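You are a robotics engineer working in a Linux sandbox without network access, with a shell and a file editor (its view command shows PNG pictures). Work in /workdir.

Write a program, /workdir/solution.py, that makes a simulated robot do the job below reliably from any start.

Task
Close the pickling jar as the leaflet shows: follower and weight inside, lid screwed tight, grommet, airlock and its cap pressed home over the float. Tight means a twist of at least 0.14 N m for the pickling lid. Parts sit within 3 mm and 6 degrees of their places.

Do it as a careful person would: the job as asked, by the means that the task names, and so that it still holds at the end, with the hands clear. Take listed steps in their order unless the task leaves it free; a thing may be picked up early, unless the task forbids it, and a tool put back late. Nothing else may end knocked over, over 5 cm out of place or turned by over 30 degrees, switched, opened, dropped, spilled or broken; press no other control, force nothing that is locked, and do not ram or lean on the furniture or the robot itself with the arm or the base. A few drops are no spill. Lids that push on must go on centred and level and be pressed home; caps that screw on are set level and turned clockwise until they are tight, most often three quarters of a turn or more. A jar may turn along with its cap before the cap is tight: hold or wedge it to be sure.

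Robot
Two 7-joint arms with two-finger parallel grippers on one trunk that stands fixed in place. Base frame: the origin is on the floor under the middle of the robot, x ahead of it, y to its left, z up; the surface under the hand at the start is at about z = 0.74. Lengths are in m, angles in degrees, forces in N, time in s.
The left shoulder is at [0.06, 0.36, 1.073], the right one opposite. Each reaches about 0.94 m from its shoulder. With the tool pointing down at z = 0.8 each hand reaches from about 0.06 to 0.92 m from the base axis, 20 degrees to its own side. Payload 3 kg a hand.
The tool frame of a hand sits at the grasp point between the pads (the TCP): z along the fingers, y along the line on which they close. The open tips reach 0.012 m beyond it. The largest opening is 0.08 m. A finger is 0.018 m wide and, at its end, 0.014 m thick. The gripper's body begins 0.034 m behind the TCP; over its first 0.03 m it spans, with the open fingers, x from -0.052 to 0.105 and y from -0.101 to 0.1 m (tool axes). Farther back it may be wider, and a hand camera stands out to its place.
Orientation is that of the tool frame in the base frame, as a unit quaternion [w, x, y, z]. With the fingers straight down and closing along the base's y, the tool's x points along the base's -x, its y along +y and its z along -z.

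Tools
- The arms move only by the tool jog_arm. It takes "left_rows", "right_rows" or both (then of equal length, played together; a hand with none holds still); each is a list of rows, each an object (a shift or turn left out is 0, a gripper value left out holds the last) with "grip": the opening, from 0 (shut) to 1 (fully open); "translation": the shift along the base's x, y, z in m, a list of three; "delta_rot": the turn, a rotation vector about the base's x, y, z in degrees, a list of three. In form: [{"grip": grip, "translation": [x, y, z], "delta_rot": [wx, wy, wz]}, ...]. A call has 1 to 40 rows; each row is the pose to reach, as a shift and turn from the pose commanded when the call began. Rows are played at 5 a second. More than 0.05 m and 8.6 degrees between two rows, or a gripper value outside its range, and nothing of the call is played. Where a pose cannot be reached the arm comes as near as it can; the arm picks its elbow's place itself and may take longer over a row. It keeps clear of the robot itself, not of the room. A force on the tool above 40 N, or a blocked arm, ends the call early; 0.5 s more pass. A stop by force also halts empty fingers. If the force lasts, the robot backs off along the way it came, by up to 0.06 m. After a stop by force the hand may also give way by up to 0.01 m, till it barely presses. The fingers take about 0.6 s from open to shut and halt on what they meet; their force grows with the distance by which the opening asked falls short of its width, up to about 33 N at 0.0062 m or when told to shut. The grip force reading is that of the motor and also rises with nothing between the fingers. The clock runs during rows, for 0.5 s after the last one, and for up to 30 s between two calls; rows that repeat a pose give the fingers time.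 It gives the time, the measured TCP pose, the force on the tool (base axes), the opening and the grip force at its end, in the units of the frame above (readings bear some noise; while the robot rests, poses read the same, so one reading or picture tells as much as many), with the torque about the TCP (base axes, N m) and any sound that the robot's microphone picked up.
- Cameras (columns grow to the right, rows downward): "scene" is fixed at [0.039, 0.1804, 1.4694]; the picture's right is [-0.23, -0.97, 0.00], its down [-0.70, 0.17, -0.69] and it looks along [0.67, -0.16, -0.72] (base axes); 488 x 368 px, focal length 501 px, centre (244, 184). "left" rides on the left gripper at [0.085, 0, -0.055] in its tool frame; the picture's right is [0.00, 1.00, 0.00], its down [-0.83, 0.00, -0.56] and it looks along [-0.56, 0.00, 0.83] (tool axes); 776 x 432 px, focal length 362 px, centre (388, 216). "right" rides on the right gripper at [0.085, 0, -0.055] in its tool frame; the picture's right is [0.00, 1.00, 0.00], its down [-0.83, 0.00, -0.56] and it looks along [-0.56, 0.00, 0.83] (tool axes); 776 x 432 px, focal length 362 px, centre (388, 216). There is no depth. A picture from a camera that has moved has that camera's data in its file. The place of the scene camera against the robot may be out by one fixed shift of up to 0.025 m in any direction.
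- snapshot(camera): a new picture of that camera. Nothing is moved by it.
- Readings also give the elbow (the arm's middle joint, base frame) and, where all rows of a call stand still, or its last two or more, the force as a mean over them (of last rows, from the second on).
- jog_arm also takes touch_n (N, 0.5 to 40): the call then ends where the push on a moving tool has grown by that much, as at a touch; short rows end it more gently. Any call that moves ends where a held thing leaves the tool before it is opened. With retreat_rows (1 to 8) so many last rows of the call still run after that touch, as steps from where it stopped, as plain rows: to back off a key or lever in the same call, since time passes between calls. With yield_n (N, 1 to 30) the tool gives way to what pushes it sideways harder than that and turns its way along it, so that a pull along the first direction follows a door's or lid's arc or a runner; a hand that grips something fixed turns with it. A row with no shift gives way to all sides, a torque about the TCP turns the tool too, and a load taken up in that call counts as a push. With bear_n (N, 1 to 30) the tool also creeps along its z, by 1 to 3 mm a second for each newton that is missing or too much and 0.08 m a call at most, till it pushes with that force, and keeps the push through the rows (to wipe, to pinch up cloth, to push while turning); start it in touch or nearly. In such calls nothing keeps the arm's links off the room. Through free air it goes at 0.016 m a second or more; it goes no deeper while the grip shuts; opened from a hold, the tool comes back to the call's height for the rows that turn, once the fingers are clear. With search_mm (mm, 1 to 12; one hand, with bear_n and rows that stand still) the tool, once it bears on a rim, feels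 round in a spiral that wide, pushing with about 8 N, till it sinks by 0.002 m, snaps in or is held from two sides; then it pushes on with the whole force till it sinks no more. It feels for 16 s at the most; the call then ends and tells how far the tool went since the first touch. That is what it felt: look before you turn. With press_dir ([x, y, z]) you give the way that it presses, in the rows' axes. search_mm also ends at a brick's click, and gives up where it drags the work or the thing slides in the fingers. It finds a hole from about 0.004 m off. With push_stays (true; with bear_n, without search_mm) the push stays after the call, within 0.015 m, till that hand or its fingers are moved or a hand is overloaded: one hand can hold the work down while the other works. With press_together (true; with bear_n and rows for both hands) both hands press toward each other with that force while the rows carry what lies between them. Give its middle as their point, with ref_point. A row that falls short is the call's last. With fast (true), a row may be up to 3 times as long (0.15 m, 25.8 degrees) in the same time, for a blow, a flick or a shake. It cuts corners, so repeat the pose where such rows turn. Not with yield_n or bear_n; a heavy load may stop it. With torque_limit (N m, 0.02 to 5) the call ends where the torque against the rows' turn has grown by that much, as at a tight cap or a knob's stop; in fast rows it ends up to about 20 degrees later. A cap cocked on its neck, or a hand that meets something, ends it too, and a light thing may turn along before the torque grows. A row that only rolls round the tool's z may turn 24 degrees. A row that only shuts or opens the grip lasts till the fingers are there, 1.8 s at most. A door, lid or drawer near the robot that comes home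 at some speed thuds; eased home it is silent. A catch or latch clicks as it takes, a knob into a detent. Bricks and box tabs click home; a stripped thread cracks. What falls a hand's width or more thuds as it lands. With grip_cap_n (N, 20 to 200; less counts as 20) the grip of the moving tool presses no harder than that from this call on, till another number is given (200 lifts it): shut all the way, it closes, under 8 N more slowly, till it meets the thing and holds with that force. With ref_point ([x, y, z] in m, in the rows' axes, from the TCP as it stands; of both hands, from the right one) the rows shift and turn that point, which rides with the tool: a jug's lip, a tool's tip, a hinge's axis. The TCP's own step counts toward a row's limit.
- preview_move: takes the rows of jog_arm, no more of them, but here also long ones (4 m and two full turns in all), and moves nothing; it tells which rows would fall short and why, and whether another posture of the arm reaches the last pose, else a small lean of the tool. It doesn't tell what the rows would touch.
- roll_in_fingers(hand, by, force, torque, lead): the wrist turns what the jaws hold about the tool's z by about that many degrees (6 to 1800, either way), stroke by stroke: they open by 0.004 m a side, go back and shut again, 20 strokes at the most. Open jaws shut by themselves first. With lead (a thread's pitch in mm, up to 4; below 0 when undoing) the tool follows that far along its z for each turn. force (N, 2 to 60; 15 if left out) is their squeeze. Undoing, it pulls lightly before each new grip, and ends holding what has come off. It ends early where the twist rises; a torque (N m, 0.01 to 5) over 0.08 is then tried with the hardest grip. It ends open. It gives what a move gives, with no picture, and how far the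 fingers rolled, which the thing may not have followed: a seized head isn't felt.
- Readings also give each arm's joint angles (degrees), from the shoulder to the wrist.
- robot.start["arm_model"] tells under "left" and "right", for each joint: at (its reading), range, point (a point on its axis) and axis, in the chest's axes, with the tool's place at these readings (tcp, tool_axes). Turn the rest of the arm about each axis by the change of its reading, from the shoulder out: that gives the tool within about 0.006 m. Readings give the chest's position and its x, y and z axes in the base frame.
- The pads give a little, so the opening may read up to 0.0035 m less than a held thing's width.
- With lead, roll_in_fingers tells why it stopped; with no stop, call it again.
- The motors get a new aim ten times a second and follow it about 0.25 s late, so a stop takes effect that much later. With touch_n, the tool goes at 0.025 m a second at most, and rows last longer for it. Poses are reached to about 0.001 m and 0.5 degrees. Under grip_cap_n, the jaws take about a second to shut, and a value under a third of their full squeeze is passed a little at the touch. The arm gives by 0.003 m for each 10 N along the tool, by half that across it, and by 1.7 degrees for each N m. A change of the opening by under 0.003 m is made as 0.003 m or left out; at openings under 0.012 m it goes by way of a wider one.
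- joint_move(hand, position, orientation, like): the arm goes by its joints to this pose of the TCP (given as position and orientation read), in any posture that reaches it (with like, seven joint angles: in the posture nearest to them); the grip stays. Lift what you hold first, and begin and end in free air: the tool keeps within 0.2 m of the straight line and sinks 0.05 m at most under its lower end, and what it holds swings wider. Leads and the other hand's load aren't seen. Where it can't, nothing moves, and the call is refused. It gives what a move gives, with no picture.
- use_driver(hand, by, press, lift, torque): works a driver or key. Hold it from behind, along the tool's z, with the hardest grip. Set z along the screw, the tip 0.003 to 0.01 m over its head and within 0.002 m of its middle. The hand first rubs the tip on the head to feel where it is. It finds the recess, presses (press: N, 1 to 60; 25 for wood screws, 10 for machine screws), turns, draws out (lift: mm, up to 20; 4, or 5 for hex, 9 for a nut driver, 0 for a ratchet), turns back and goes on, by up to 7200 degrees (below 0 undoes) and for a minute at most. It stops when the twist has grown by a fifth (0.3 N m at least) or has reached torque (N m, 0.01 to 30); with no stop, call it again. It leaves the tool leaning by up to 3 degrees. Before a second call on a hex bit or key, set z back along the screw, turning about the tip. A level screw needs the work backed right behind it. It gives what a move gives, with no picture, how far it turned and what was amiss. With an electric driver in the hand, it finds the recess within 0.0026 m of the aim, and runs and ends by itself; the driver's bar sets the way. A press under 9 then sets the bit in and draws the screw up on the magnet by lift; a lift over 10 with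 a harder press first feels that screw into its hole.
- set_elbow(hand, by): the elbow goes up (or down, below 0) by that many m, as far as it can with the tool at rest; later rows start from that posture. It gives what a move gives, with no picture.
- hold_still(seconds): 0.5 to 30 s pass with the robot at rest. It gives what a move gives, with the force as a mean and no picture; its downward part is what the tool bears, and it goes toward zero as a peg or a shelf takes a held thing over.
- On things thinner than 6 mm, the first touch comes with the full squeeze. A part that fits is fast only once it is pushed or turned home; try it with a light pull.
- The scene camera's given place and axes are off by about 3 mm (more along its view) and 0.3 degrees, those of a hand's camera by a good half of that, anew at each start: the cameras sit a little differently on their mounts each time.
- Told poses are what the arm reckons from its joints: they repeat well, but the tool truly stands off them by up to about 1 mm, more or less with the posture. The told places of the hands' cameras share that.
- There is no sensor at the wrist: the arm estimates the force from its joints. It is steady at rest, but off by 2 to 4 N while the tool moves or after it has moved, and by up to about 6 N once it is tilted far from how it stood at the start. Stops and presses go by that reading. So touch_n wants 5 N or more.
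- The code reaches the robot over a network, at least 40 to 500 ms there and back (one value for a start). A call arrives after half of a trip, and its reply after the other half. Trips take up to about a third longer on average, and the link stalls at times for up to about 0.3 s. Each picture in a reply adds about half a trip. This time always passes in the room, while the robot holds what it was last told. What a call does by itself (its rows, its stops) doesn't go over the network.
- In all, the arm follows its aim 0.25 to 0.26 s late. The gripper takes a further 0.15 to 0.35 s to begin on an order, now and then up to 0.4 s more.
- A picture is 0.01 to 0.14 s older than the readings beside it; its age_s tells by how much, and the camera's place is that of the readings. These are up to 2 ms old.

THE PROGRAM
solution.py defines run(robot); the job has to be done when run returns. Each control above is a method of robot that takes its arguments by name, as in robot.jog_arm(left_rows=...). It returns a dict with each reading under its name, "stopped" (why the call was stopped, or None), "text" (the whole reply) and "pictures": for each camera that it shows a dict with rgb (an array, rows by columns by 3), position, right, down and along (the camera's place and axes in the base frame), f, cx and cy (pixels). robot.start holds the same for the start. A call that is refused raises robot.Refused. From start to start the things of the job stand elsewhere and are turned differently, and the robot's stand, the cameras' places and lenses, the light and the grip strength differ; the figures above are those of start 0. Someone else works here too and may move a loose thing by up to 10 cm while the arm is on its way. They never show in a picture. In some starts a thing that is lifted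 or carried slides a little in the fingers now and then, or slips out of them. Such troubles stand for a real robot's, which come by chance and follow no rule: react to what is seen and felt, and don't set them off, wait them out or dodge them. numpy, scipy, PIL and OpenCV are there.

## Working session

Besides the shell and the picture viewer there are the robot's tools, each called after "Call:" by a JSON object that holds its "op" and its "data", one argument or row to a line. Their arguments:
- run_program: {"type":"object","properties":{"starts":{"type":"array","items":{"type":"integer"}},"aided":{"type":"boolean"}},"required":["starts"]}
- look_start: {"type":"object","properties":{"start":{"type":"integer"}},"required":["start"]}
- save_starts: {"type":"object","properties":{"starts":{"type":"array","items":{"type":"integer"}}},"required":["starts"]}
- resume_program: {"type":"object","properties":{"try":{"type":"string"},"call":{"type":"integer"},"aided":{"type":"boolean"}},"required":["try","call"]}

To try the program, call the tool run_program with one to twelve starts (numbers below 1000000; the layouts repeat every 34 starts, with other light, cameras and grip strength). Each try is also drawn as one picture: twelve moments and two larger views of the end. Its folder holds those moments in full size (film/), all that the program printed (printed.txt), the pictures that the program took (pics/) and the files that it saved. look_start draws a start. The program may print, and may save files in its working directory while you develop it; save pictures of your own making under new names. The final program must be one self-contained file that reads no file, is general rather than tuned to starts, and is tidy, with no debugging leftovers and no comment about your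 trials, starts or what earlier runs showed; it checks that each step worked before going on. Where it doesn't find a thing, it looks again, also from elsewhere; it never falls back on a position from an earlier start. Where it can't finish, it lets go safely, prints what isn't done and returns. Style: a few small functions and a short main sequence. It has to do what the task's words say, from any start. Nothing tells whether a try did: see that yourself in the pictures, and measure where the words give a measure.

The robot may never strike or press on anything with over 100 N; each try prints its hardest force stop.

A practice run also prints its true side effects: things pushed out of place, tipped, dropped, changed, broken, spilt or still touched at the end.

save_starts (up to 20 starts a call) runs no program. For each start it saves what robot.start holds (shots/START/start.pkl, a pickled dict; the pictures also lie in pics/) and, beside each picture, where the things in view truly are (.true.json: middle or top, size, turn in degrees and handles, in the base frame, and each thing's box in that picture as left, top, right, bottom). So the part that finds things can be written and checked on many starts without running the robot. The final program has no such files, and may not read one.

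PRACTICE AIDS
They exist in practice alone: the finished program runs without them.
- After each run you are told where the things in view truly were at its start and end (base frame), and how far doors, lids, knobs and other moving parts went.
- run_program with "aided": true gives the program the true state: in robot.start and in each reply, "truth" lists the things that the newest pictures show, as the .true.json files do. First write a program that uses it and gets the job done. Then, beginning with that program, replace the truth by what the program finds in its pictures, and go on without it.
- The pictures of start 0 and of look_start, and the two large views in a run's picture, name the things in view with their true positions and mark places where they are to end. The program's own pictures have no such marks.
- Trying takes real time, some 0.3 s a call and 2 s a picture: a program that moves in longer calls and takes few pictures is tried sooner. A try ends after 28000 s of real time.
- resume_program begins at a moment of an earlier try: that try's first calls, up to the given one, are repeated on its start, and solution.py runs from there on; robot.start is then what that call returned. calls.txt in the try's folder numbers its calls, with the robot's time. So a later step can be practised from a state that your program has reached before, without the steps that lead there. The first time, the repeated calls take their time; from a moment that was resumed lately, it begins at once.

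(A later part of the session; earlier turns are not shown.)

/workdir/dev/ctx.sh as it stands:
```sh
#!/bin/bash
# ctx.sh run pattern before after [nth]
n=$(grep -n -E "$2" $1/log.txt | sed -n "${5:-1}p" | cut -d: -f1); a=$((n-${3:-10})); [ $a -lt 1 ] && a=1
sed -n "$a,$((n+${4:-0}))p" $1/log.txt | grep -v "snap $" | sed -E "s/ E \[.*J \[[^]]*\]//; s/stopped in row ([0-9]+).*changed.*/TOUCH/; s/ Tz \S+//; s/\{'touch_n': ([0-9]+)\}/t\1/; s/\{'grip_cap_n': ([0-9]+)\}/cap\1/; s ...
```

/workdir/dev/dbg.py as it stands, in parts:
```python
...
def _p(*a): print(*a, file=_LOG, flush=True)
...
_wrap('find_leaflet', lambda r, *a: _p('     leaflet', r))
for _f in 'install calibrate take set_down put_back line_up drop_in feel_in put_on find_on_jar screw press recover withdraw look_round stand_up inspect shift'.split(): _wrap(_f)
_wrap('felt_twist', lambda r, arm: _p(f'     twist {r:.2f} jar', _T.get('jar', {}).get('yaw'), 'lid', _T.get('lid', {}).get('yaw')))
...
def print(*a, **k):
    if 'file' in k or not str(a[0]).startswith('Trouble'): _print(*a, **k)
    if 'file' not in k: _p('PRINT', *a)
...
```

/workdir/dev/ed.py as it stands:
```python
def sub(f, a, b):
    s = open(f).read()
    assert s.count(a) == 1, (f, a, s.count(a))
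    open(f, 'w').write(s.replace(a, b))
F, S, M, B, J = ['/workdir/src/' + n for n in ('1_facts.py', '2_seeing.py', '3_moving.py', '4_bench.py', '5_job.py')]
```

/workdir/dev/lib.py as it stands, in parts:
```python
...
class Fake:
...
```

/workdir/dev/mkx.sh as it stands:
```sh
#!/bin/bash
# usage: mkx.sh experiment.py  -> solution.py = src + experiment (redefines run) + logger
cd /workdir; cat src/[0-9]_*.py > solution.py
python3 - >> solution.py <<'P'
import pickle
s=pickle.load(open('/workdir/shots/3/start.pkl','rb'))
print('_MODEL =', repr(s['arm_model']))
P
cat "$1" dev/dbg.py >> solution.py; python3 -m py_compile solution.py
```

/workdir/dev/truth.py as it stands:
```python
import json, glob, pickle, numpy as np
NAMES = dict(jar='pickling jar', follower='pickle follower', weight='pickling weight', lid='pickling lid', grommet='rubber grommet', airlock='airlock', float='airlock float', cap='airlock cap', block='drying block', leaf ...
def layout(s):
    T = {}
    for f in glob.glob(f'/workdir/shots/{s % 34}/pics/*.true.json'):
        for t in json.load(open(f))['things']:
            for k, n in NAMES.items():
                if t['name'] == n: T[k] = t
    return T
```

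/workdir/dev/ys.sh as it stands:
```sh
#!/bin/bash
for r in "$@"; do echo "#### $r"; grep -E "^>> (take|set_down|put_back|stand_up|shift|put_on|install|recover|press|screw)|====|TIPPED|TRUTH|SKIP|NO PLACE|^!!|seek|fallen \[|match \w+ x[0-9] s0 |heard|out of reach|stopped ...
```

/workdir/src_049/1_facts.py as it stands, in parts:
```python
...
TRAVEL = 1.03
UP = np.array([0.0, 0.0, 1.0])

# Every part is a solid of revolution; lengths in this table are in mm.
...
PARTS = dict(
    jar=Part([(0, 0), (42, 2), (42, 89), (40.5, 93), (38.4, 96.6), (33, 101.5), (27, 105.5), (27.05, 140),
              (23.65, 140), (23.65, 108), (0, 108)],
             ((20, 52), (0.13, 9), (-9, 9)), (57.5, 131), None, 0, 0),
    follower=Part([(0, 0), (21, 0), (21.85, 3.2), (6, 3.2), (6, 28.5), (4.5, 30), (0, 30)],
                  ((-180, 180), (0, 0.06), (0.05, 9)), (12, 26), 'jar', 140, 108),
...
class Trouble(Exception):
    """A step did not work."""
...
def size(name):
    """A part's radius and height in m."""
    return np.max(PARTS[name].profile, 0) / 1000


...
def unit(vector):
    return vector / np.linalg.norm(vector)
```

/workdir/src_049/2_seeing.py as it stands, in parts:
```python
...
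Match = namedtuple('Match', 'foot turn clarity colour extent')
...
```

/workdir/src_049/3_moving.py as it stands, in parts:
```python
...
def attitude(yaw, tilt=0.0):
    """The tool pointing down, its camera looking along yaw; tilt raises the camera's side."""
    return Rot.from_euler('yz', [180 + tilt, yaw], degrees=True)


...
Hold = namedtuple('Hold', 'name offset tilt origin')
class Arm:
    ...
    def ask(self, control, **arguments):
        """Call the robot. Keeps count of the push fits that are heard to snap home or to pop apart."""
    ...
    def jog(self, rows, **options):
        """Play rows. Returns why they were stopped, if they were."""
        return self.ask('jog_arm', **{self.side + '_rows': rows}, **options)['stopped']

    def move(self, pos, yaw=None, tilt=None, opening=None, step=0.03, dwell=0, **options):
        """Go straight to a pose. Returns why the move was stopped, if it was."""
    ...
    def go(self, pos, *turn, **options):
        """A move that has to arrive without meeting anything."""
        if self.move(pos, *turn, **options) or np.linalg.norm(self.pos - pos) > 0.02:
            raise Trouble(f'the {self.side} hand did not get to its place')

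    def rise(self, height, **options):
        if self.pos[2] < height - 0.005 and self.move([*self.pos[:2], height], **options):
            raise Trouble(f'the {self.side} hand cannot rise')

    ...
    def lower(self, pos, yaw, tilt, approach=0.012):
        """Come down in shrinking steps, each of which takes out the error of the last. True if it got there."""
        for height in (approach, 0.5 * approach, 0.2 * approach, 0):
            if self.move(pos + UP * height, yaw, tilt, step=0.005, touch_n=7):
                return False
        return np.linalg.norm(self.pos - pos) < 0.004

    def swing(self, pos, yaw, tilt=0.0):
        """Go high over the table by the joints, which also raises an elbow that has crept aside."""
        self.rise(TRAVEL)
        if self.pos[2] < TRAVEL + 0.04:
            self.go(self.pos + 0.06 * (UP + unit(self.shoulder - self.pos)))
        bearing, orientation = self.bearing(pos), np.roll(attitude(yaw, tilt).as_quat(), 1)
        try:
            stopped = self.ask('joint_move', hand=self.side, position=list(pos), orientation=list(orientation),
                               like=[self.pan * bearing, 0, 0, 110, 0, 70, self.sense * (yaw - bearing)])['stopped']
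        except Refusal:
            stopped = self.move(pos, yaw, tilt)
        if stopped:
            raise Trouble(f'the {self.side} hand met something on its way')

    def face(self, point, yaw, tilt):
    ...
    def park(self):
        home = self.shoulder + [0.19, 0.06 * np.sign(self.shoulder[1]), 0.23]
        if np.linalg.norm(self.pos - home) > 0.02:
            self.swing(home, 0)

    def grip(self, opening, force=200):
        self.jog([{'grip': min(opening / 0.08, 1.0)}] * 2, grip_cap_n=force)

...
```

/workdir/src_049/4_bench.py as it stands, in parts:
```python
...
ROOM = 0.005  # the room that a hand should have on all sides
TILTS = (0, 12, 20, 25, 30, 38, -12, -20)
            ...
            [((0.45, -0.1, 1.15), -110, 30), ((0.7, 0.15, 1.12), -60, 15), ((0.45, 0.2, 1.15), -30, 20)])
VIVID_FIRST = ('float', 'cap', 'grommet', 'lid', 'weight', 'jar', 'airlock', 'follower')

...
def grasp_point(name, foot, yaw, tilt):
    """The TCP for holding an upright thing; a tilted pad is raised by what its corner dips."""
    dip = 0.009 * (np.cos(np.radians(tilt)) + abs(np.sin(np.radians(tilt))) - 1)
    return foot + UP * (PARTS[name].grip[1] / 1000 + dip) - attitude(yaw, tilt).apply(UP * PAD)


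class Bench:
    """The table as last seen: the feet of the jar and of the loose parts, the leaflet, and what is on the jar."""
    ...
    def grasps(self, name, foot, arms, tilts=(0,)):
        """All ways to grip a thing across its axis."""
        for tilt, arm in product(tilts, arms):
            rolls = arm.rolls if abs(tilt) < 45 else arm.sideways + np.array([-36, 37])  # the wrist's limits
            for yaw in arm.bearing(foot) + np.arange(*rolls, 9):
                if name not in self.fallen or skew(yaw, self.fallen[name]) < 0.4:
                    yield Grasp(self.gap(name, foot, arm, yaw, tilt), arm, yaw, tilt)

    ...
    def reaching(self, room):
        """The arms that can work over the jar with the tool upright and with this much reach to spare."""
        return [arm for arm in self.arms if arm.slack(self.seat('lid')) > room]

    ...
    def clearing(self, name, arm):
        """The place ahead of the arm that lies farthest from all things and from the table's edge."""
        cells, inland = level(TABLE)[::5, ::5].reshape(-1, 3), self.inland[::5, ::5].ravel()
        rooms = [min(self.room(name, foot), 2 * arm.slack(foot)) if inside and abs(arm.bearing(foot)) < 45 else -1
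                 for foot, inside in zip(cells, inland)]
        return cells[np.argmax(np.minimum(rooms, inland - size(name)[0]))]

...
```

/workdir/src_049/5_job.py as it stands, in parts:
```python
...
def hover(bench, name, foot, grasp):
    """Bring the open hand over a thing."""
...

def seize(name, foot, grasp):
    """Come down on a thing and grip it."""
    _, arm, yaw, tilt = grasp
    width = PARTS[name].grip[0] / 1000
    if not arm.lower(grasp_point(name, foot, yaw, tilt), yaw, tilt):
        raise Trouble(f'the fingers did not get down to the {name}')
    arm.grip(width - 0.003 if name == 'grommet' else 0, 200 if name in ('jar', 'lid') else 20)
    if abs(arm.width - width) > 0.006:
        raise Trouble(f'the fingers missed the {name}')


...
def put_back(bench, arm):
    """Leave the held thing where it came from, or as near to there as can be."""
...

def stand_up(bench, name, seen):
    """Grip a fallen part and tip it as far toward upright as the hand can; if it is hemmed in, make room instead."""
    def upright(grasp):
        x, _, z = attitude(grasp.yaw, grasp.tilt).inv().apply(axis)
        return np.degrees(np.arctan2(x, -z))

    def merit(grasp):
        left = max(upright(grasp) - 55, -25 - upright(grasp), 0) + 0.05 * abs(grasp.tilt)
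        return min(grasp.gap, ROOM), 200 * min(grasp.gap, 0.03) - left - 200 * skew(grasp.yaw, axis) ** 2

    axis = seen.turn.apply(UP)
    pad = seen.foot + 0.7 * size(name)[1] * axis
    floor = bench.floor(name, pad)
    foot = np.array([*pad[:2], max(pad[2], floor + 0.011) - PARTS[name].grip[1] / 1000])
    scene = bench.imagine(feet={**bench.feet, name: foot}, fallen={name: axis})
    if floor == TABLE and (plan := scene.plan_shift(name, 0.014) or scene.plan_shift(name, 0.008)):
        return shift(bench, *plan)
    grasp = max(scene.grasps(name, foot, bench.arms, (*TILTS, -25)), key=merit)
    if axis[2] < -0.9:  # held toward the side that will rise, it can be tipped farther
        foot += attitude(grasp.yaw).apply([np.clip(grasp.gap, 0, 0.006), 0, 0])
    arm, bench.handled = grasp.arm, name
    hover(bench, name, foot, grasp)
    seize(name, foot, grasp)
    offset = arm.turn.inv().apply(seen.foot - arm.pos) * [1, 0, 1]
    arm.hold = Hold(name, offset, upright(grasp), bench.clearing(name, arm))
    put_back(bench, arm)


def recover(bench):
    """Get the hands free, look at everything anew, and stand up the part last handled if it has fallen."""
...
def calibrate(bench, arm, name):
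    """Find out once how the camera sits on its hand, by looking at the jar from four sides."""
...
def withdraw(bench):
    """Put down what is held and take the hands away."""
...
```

```bash
cd /workdir; PYTHONPATH=dev python3 - <<'E'
from ed import *
sub(M,'''    def swing(self, pos, yaw, tilt=0.0):
        """Go high over the table by the joints, which also raises an elbow that has crept aside."""
        self.rise(TRAVEL)
        if self.pos[2] < TRAVEL + 0.04:
            self.go(self.pos + 0.06 * (UP + unit(self.shoulder - self.pos)))
        bearing, orientation = self.bearing(pos), np.roll(attitude(yaw, tilt).as_quat(), 1)
        try:
            stopped = self.ask('joint_move', hand=self.side, position=list(pos), orientation=list(orientation),
                               like=[self.pan * bearing, 0, 0, 110, 0, 70, self.sense * (yaw - bearing)])['stopped']
        except Refusal:
            stopped = self.move(pos, yaw, tilt)
        if stopped:
            raise Trouble(f'the {self.side} hand met something on its way')
''','''    def slide(self, way, **options):
        """Shift the tool, however it is turned. Returns why it was stopped, if it was."""
        return self.jog([{'translation': list(t * way)} for t in np.linspace(0.1, 1, 10)], **options)

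    def by_joints(self, pos, turn, roll=0.0):
        """Go high over the table by the joints, which also raises an elbow that has crept aside."""
        self.rise(TRAVEL)
        if self.pos[2] < TRAVEL + 0.04:
            self.go(self.pos + 0.06 * (UP + unit(self.shoulder - self.pos)))
        if self.ask('joint_move', hand=self.side, position=list(pos), orientation=list(np.roll(turn.as_quat(), 1)),
                    like=[self.pan * self.bearing(pos), 0, 0, 110, 0, 70, self.sense * roll])['stopped']:
            raise Trouble(f'the {self.side} hand met something on its way')

    def swing(self, pos, yaw, tilt=0.0):
        try:
            self.by_joints(pos, attitude(yaw, tilt), yaw - self.bearing(pos))
        except Refusal:
            self.go(pos, yaw, tilt)
''')
sub(J,'''    grasp = max(scene.grasps(name, foot, bench.arms, (*TILTS, -25)), key=merit)
    if axis[2] < -0.9:  # held toward the side that will rise, it can be tipped farther
        foot += attitude(grasp.yaw).apply([np.clip(grasp.gap, 0, 0.006), 0, 0])
    arm, bench.handled = grasp.arm, name
    hover(bench, name, foot, grasp)
    seize(name, foot, grasp)
    offset = arm.turn.inv().apply(seen.foot - arm.pos) * [1, 0, 1]
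    arm.hold = Hold(name, offset, upright(grasp), bench.clearing(name, arm))
    put_back(bench, arm)
''','''    grasp = max(scene.grasps(name, foot, bench.arms, (*TILTS, -25)), key=merit)
    arm, bench.handled = grasp.arm, name
    hover(bench, name, foot, grasp)
    seize(name, foot, grasp)
    offset = arm.turn.inv().apply(seen.foot - arm.pos) * [1, 0, 1]
    arm.hold = Hold(name, offset, upright(grasp), bench.clearing(name, arm))
    put_back(bench, hand_over(bench, arm) if upturned else arm)
''')
sub(J,'''        left = max(upright(grasp) - 55, -25 - upright(grasp), 0) + 0.05 * abs(grasp.tilt)
''','''        left = max(upright(grasp) - 55, -25 - upright(grasp), 0) * (not upturned) + 0.05 * abs(grasp.tilt)
''')
sub(J,'''    pad = seen.foot + 0.7 * size(name)[1] * axis
''','''    pad, upturned = seen.foot + 0.7 * size(name)[1] * axis, axis[2] < -0.9 and name in ('lid', 'cap')
''')
sub(J,'''def stand_up(bench, name, seen):''','''def hand_over(bench, giver):
    """Pass an upturned part to the other hand, which takes it from its top side. Returns that hand."""
    name, offset, tilt, _ = giver.hold
    taker = next(arm for arm in bench.arms if arm is not giver)
    axis = unit(taker.shoulder - giver.shoulder)
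    foot, lying = (taker.shoulder + giver.shoulder) / 2 + MEETING, Rot.align_vectors([axis, -AHEAD], [UP, AHEAD])[0]
    pos, yaw = foot + lying.apply(grasp_point(name, 0 * UP, 0, 0)), 180 + taker.sideways
    giver.by_joints(foot - (lying * attitude(0, tilt)).apply(offset), lying * attitude(0, tilt))
    try:
        taker.grip(0.08)
        taker.by_joints(pos + 0.08 * axis, lying * attitude(yaw))
        pos += giver.pos + giver.turn.apply(offset) - foot
        if any(taker.slide(pos + gap * axis - taker.pos, touch_n=7) for gap in (0.025, 0)):
            raise Trouble(f'the other hand did not get to the {name}')
        pinch(taker, name)
        taker.hold = Hold(name, taker.turn.inv().apply(giver.pos + giver.turn.apply(offset) - taker.pos), 0,
                          bench.clearing(name, taker))
        giver.hold = None
    finally:
        for arm in sorted(bench.arms, key=lambda arm: bool(arm.hold)):
            if not arm.hold:
                arm.grip(0.08)
            arm.slide(arm.turn.apply(-0.06 * UP))
            arm.park()
    return taker


def stand_up(bench, name, seen):''')
sub(J,'''def seize(name, foot, grasp):
    """Come down on a thing and grip it."""
    _, arm, yaw, tilt = grasp
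    width = PARTS[name].grip[0] / 1000
    if not arm.lower(grasp_point(name, foot, yaw, tilt), yaw, tilt):
        raise Trouble(f'the fingers did not get down to the {name}')
    arm.grip(width - 0.003 if name == 'grommet' else 0, 200 if name in ('jar', 'lid') else 20)
    if abs(arm.width - width) > 0.006:
        raise Trouble(f'the fingers missed the {name}')
''','''def pinch(arm, name):
    width = PARTS[name].grip[0] / 1000
    arm.grip(width - 0.003 if name == 'grommet' else 0, 200 if name in ('jar', 'lid') else 20)
    if abs(arm.width - width) > 0.006:
        raise Trouble(f'the fingers missed the {name}')


def seize(name, foot, grasp):
    """Come down on a thing and grip it."""
    _, arm, yaw, tilt = grasp
    if not arm.lower(grasp_point(name, foot, yaw, tilt), yaw, tilt):
        raise Trouble(f'the fingers did not get down to the {name}')
    pinch(arm, name)
''')
sub(F,'''UP = np.array([0.0, 0.0, 1.0])
''','''AHEAD, _, UP = np.eye(3)
''')
sub(B,'''VIVID_FIRST =''','''MEETING = np.array([0.42, 0, 0.12])  # where the hands meet, from the point between the shoulders
VIVID_FIRST =''')
E
cat > dev/x33.py <<'E'


def flipped(name, seen):
    return seen._replace(foot=seen.foot + seen.turn.apply(UP * size(name)[1]), turn=seen.turn * Rot.from_euler('y', 180, degrees=True))


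def run(robot):
    """Experiment: turn a part over with the program's own moves, then have it set right."""
    bench = Bench(robot)
    recover(bench)
    for arm in bench.reaching(ROOM): calibrate(bench, arm, 'follower')
    for name in ('lid', 'cap'):
        try:
            _p('==== CASE', name)
            bench.handled = name
            recover(bench)
            for _ in range(3):
                foot = bench.feet.pop(name)
                stand_up(bench, name, flipped(name, Match(foot, Rot.identity(), 1, 1, 1)))
                if name in bench.feet: break
                bench.feet[name] = foot
            _p('==== TIPPED')
            bench.handled = name
            recover(bench)
            _p('==== RESULT', name, _T.get(name))
        except Trouble as t:
            _p('==== FAILED', name, t, _T.get(name))
            break
    withdraw(bench)
E
sed -i "s/stand_up inspect shift'/stand_up inspect shift hand_over lay_down'/" dev/dbg.py
dev/mkx.sh dev/x33.py; cd dev; python3 - <<'E'
from lib import *
b=Bench(Fake(3))
for giver,taker in (b.arms,b.arms[::-1]):
    axis=unit(taker.shoulder-giver.shoulder)
    lying=Rot.align_vectors([axis,-AHEAD],[UP,AHEAD])[0]
    print(giver.side, taker.sideways, np.round((lying*attitude(0,180)).as_matrix().T,2).tolist(), np.round((lying*attitude(180+taker.sideways)).as_matrix().T,2).tolist())
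E
```

```text
left 90.0 [[-1.0, 0.0, 0.0], [-0.0, -0.0, -1.0], [-0.0, -1.0, -0.0]] [[-0.0, 0.0, -1.0], [-1.0, 0.0, 0.0], [0.0, 1.0, 0.0]]
right -90.0 [[-1.0, 0.0, -0.0], [-0.0, -0.0, 1.0], [0.0, 1.0, -0.0]] [[0.0, -0.0, -1.0], [1.0, -0.0, 0.0], [-0.0, -1.0, 0.0]]
```

Call:
{"op": "run_program", "data": {
  "starts": [5,7,23,19],
  "aided": true
}}

```text
start 5: the program ran to its end; ended at 1229 s after 458 calls; force stops 0; side effects: none; picture: runs/050_start5/film.png
truly, at the start (base frame, m): pickling jar middle [0.555, -0.202, 0.81], turned -120.0 degrees; pickle follower middle [0.482, -0.065, 0.755], turned -101.0 degrees; pickling weight middle [0.725, -0.183, 0.749], turned -85.0 degrees; airlock float middle [0.542, -0.023, 0.755], turned -121.0 degrees; pickling lid middle [0.379, 0.049, 0.751], turned 121.0 degrees; rubber grommet middle [0.61, -0.095, 0.749], turned -141.0 degrees; airlock middle [0.432, -0.183, 0.777], turned 156.0 degrees; airlock cap middle [0.299, -0.122, 0.746], turned 63.0 degrees; pickling jar leaflet middle [0.513, -0.435, 0.873], turned -178.0 degrees; drying block middle [0.432, -0.183, 0.75], turned 156.0 degrees
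truly, at the end (base frame, m): pickling jar middle [0.555, -0.202, 0.81], turned -120.0 degrees; pickle follower middle [0.482, -0.065, 0.755], turned -101.0 degrees; pickling weight middle [0.725, -0.183, 0.749], turned -85.0 degrees; airlock float middle [0.542, -0.023, 0.755], turned -121.0 degrees; pickling lid middle [0.705, -0.02, 0.751], turned -134.0 degrees; rubber grommet middle [0.61, -0.095, 0.749], turned -141.0 degrees; airlock middle [0.432, -0.183, 0.777], turned 156.0 degrees; airlock cap middle [0.36, -0.065, 0.746], turned 107.0 degrees

start 7: the program ran to its end; ended at 281 s after 111 calls; force stops 0; side effects: none; picture: runs/050_start7/film.png
truly, at the start (base frame, m): pickling jar middle [0.52, 0.155, 0.81], turned -144.0 degrees; pickle follower middle [0.454, -0.11, 0.755], turned -134.0 degrees; pickling weight middle [0.706, -0.021, 0.749], turned -45.0 degrees; airlock float middle [0.574, -0.064, 0.755], turned 65.0 degrees; pickling lid middle [0.712, 0.088, 0.751], turned 30.0 degrees; rubber grommet middle [0.389, 0.076, 0.749], turned 146.0 degrees; airlock middle [0.509, 0.024, 0.777], turned -170.0 degrees; airlock cap middle [0.307, 0.115, 0.746], turned -8.0 degrees; pickling jar leaflet middle [0.492, -0.271, 0.873], turned 179.0 degrees
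truly, at the end (base frame, m): pickling jar middle [0.52, 0.155, 0.81], turned -144.0 degrees; pickle follower middle [0.454, -0.11, 0.755], turned -134.0 degrees; pickling weight middle [0.706, -0.021, 0.749], turned -45.0 degrees; airlock float middle [0.574, -0.064, 0.755], turned 65.0 degrees; pickling lid middle [0.75, 0.115, 0.751], turned -138.0 degrees; rubber grommet middle [0.389, 0.076, 0.749], turned 146.0 degrees; airlock middle [0.509, 0.024, 0.777], turned -170.0 degrees; airlock cap middle [0.307, 0.115, 0.746], turned -8.0 degrees

start 23: the program ran to its end; ended at 250 s after 96 calls; force stops 0; side effects: none; picture: runs/050_start23/film.png
truly, at the start (base frame, m): pickling jar middle [0.715, 0.138, 0.81], turned -36.0 degrees; pickle follower middle [0.579, 0.105, 0.755], turned 2.0 degrees; pickling weight middle [0.448, 0.129, 0.749], turned 89.0 degrees; airlock float middle [0.404, 0.048, 0.755], turned -81.0 degrees; pickling lid middle [0.68, -0.032, 0.751], turned 100.0 degrees; rubber grommet middle [0.465, -0.12, 0.749], turned -107.0 degrees; airlock middle [0.448, -0.026, 0.777], turned -148.0 degrees; airlock cap middle [0.339, -0.056, 0.746], turned 35.0 degrees; pickling jar leaflet middle [0.619, -0.271, 0.873], turned -177.0 degrees; drying block middle [0.448, -0.026, 0.75], turned -148.0 degrees
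truly, at the end (base frame, m): pickling jar middle [0.715, 0.138, 0.81], turned -36.0 degrees; pickle follower middle [0.579, 0.105, 0.755], turned 2.0 degrees; pickling weight middle [0.448, 0.129, 0.749], turned 89.0 degrees; airlock float middle [0.404, 0.048, 0.755], turned -81.0 degrees; pickling lid middle [0.66, -0.02, 0.751], turned -134.0 degrees; rubber grommet middle [0.465, -0.12, 0.749], turned -107.0 degrees; airlock middle [0.448, -0.026, 0.777], turned -148.0 degrees; airlock cap middle [0.339, -0.056, 0.746], turned 35.0 degrees

start 19: the program ran to its end; ended at 518 s after 202 calls; force stops 0; side effects: none; picture: runs/050_start19/film.png
truly, at the start (base frame, m): pickling jar middle [0.576, -0.096, 0.81], turned -54.0 degrees; pickle follower middle [0.717, -0.014, 0.755], turned -133.0 degrees; pickling weight middle [0.63, 0.057, 0.749], turned 40.0 degrees; airlock float middle [0.528, 0.104, 0.755], turned -13.0 degrees; pickling lid middle [0.714, -0.112, 0.751], turned -124.0 degrees; rubber grommet middle [0.557, 0.019, 0.749], turned 116.0 degrees; airlock middle [0.457, 0.012, 0.777], turned -150.0 degrees; airlock cap middle [0.403, -0.093, 0.746], turned 166.0 degrees; drying block middle [0.457, 0.012, 0.75], turned -150.0 degrees; pickling jar leaflet middle [0.563, -0.332, 0.873], turned -165.0 degrees
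truly, at the end (base frame, m): pickling jar middle [0.576, -0.096, 0.81], turned -54.0 degrees; pickle follower middle [0.717, -0.014, 0.755], turned -133.0 degrees; pickling weight middle [0.63, 0.057, 0.749], turned 40.0 degrees; airlock float middle [0.528, 0.104, 0.755], turned -13.0 degrees; pickling lid middle [0.345, 0.086, 0.751], turned 145.0 degrees; rubber grommet middle [0.557, 0.019, 0.749], turned 116.0 degrees; airlock middle [0.457, 0.012, 0.777], turned -150.0 degrees; airlock cap middle [0.403, -0.093, 0.746], turned 166.0 degrees
```

```bash
cd /workdir; dev/ys.sh runs/050_start7 runs/050_start23 runs/050_start19 runs/050_start5| cut -c1-130 | head -150; dev/ctx.sh runs/050_start7 ">> hand_over" 1 16 | cut -c1-330; grep -A14 ">> hand_over" runs/050_start7/log.txt | grep -oE "J \[[^]]*\].*" | cut -c1-300 | head -12
```

```text
#### runs/050_start7
>> recover
==== CASE lid
>> recover
 seek lid x4 [0.714 0.088 0.75 ] truth [0.712, 0.088, 0.751] tilt 0
 seek lid x4 [0.714 0.088 0.755] truth [0.712, 0.088, 0.751] tilt 0
 fallen [0. 0. 1.]
 match lid x4 s0 [0.7132 0.0883 0.7399] clar 0.94 col 0.88 | truth err [ 1.2 0.3 -0. ] tilt 0
>> stand_up lid
!! TROUBLE hand_over it found no way there; nothing moved
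==== FAILED lid it found no way there; nothing moved [0.657, 0.111, 1.09] tilt 0
#105 270.7 l [0.7502, 0.1156, 0.7544] yaw -19.3 tilt 0.1,-0.0 STOP the force on the tool changed 
#### runs/050_start23
>> recover
==== CASE lid
>> recover
 seek lid x4 [ 0.681 -0.035 0.745] truth [0.68, -0.032, 0.751] tilt 0
 seek lid x4 [ 0.681 -0.032 0.755] truth [0.68, -0.032, 0.751] tilt 0
 fallen [0. 0. 1.]
 match lid x4 s0 [ 0.6806 -0.0328 0.7421] clar 0.82 col 0.81 | truth err [ 0.6 -0.8 2.1] tilt 0
>> stand_up lid
!! TROUBLE hand_over it found no way there; nothing moved
==== FAILED lid it found no way there; nothing moved [0.629, -0.001, 1.09] tilt 0
#90 240.3 l [0.66, -0.02, 0.7539] yaw -32.2 tilt -0.4,-0.0 STOP the force on the tool changed 
#### runs/050_start19
>> recover
==== CASE lid
>> recover
 seek lid x4 [ 0.714 -0.113 0.75 ] truth [0.714, -0.112, 0.751] tilt 0
 seek lid x4 [ 0.714 -0.113 0.755] truth [0.714, -0.112, 0.751] tilt 0
 fallen [0. 0. 1.]
 match lid x4 s0 [ 0.7136 -0.1127 0.74 ] clar 1.12 col 0.86 | truth err [-0.4 -0.7 0.1] tilt 0
>> stand_up lid
>> put_back
>> set_down
#124 304.1 l [0.3457, 0.085, 0.7553] yaw -152.0 tilt -0.1,-0.3 STOP the force on the tool changed 
==== TIPPED
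>> recover
 seek lid x4 [0.345 0.085 0.76 ] truth [0.345, 0.085, 0.751] tilt 180
 fallen [ 0. 0. -1.]
 match lid x4 s0 [0.3452 0.0841 0.762 ] clar 1.11 col 0.84 | truth err [ 0.2 -0.9 -0. ] tilt 180
>> stand_up lid
#188 482.9 r [0.4804, -0.0958, 1.193] yaw 90.5 tilt -89.1,0.3 STOP the arm was blocked; the comma
!! TROUBLE hand_over the right hand met something on its way
==== FAILED lid the right hand met something on its way [0.25, 0.42, 1.299] tilt 180
#195 510.2 l [0.3451, 0.0855, 0.7546] yaw -44.2 tilt 0.1,-0.1 STOP the force on the tool changed 
#### runs/050_start5
>> recover
==== CASE lid
>> recover
 seek lid x4 [0.378 0.049 0.755] truth [0.379, 0.049, 0.751] tilt 0
 fallen [0. 0. 1.]
 match lid x4 s0 [0.3781 0.0485 0.7401] clar 0.85 col 0.87 | truth err [-0.9 -0.5 0.1] tilt 0
>> stand_up lid
>> put_back
>> set_down
#123 301.0 r [0.72, -0.0346, 0.7557] yaw 116.2 tilt 0.0,0.0 STOP the force on the tool changed 
==== TIPPED
>> recover
 seek lid x4 [ 0.72 -0.038 0.755] truth [0.72, -0.035, 0.751] tilt 180
 seek lid x4 [ 0.72 -0.035 0.76 ] truth [0.72, -0.035, 0.751] tilt 180
 fallen [ 0. 0. -1.]
 match lid x4 s0 [ 0.7198 -0.0346 0.7623] clar 1.02 col 0.79 | truth err [-0.2 0.4 0.2] tilt 180
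>> stand_up lid
>> put_back
>> set_down
#203 531.2 l [0.7056, -0.0204, 0.7564] yaw -120.7 tilt 0.5,0.0 STOP the force on the tool changed 
 seek lid x4 [ 0.705 -0.023 0.75 ] truth [0.705, -0.02, 0.751] tilt 0
 seek lid x4 [ 0.705 -0.02 0.755] truth [0.705, -0.02, 0.751] tilt 0
 fallen [0. 0. 1.]
 match lid x4 s0 [ 0.7052 -0.0201 0.7403] clar 0.97 col 0.87 | truth err [ 0.2 -0.1 0.3] tilt 0
==== RESULT lid [0.705, -0.02, 0.751] tilt 0
==== CASE cap
>> recover
 seek cap x4 [ 0.3 -0.122 0.75 ] truth [0.299, -0.122, 0.746] tilt 0
 fallen [0. 0. 1.]
 match cap x4 s0 [ 0.2988 -0.1224 0.7402] clar 1.42 col 0.90 | truth err [-0.2 -0.4 0.4] tilt 0
>> stand_up cap
>> put_back
>> set_down
#324 876.1 r [0.3607, -0.0655, 0.7554] yaw 143.5 tilt -0.6,-0.0 STOP the force on the tool changed 
==== TIPPED
>> recover
 seek cap x4 [ 0.357 -0.068 0.745] truth [0.361, -0.065, 0.746] tilt 180
 seek cap x4 [ 0.36 -0.065 0.75 ] truth [0.361, -0.065, 0.746] tilt 180
 fallen [ 0. 0. -1.]
 match cap x4 s0 [ 0.3601 -0.0661 0.7526] clar 1.32 col 0.91 | truth err [-0.9 -1.1 0.4] tilt 180
>> stand_up cap
>> put_back
>> set_down
#403 1093.2 r [0.3593, -0.065, 0.7546] yaw 143.3 tilt 0.8,-0.3 STOP the force on the tool changed 
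 seek cap x4 [ 0.357 -0.068 0.745] truth [0.36, -0.065, 0.746] tilt 0
 seek cap x4 [ 0.36 -0.065 0.75 ] truth [0.36, -0.065, 0.746] tilt 0
 fallen [0. 0. 1.]
 match cap x4 s0 [ 0.359 -0.066 0.7401] clar 1.39 col 0.91 | truth err [-1. -1. 0.3] tilt 0
==== RESULT cap [0.36, -0.065, 0.746] tilt 0
#99 246.2 l [0.7128, 0.0884, 0.7545] yaw 148.6 tilt -0.2,0.1 F [-1.7, -0.7, 0.7] w 0.0614 g 33.6 cap200
>> hand_over
#100 249.1 l [0.7129, 0.0885, 1.03] yaw 148.6 tilt -0.3,-0.2 F [-1.7, -0.2, -2.1] w 0.0614 g 34.0 
#101 250.5 l [0.6578, 0.1114, 1.0937] yaw 148.6 tilt -0.2,-0.2 F [-3.1, -0.7, -0.7] w 0.0614 g 34.1 
!! TROUBLE hand_over it found no way there; nothing moved
==== FAILED lid it found no way there; nothing moved {'name': 'pickling lid', 'centre': [0.657, 0.111, 1.09], 'size': [0.062, 0.062, 0.022], 'yaw': 30.0, 'tilt': 0, 'foot_top_z': [1.079, 1.101]}
>> withdraw
>> lay_down
#102 256.1 l [0.5783, 0.176, 1.0928] yaw -19.8 tilt -0.2,-0.1 F [-0.5, -1.3, 0.8] w 0.0614 g 34.1 SWING
#103 258.1 l [0.7502, 0.1149, 1.0306] yaw -19.3 tilt 0.1,-0.1 F [-1.9, -1.0, -0.5] w 0.0614 g 33.7 
#104 267.6 l [0.7499, 0.1148, 0.8052] yaw -19.3 tilt 0.1,-0.0 F [-2.2, -1.7, -1.8] w 0.0614 g 34.4 t15
#105 270.7 l [0.7502, 0.1156, 0.7544] yaw -19.3 tilt 0.1,-0.0 F [-3.0, -1.1, -0.1] w 0.0614 g 33.9 t6 TOUCH
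#106 272.1 l [0.7502, 0.1156, 0.7544] yaw -19.3 tilt 0.1,-0.0 F [-3.0, -1.2, -0.1] w 0.0753 g 0.1 cap200
#107 273.7 l [0.7497, 0.1152, 0.7889] yaw -19.3 tilt 0.1,-0.0 F [-3.2, -0.4, -0.7] w 0.0753 g 0.0 
#108 276.1 l [0.7498, 0.1154, 1.0302] yaw -19.3 tilt 0.2,0.3 F [-1.5, -1.7, -1.6] w 0.0753 g 0.2 
#109 277.4 l [0.6933, 0.1354, 1.0943] yaw -19.3 tilt -0.0,-0.1 F [-2.0, -0.9, -1.0] w 0.0753 g 0.0 
#110 280.5 l [0.2498, 0.42, 1.3028] yaw -0.1 tilt -0.1,0.0 F [-0.4, 0.3, -0.2] w 0.0753 g 0.0 SWING
END {'jar': ([0.52, 0.155, 0.81], 0), 'follower': ([0.454, -0.11, 0.755], 0), 'weight': ([0.706, -0.021, 0.749], 0), 'float': ([0.574, -0.064, 0.755], 0), 'lid': ([0.75, 0.115, 0.751], 0), 'grommet': ([0.389, 0
J [15, 31, 10, 81, -6, 69, -186] 
J [13, 17, 11, 93, -4, 71, -187] 
J [18, -1, 1, 116, 0, 64, 0] SWING
J [19, 36, 1, 72, -1, 72, 1] 
J [18, 52, 1, 79, -1, 49, 1] {'touch_n': 15}
J [18, 58, 1, 76, -2, 46, 1] {'touch_n': 6} stopped in row 11 (left hand): the force on the tool changed by as much as was asked; the commanded pose now lies on the row's line, as far along as the tool got
J [18, 58, 1, 76, -2, 46, 1] {'grip_cap_n': 200}
J [18, 54, 1, 78, -2, 48, 1] 
J [18, 36, 2, 72, -2, 72, 1] 
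J [18, 22, 2, 86, -1, 73, 1] 
```

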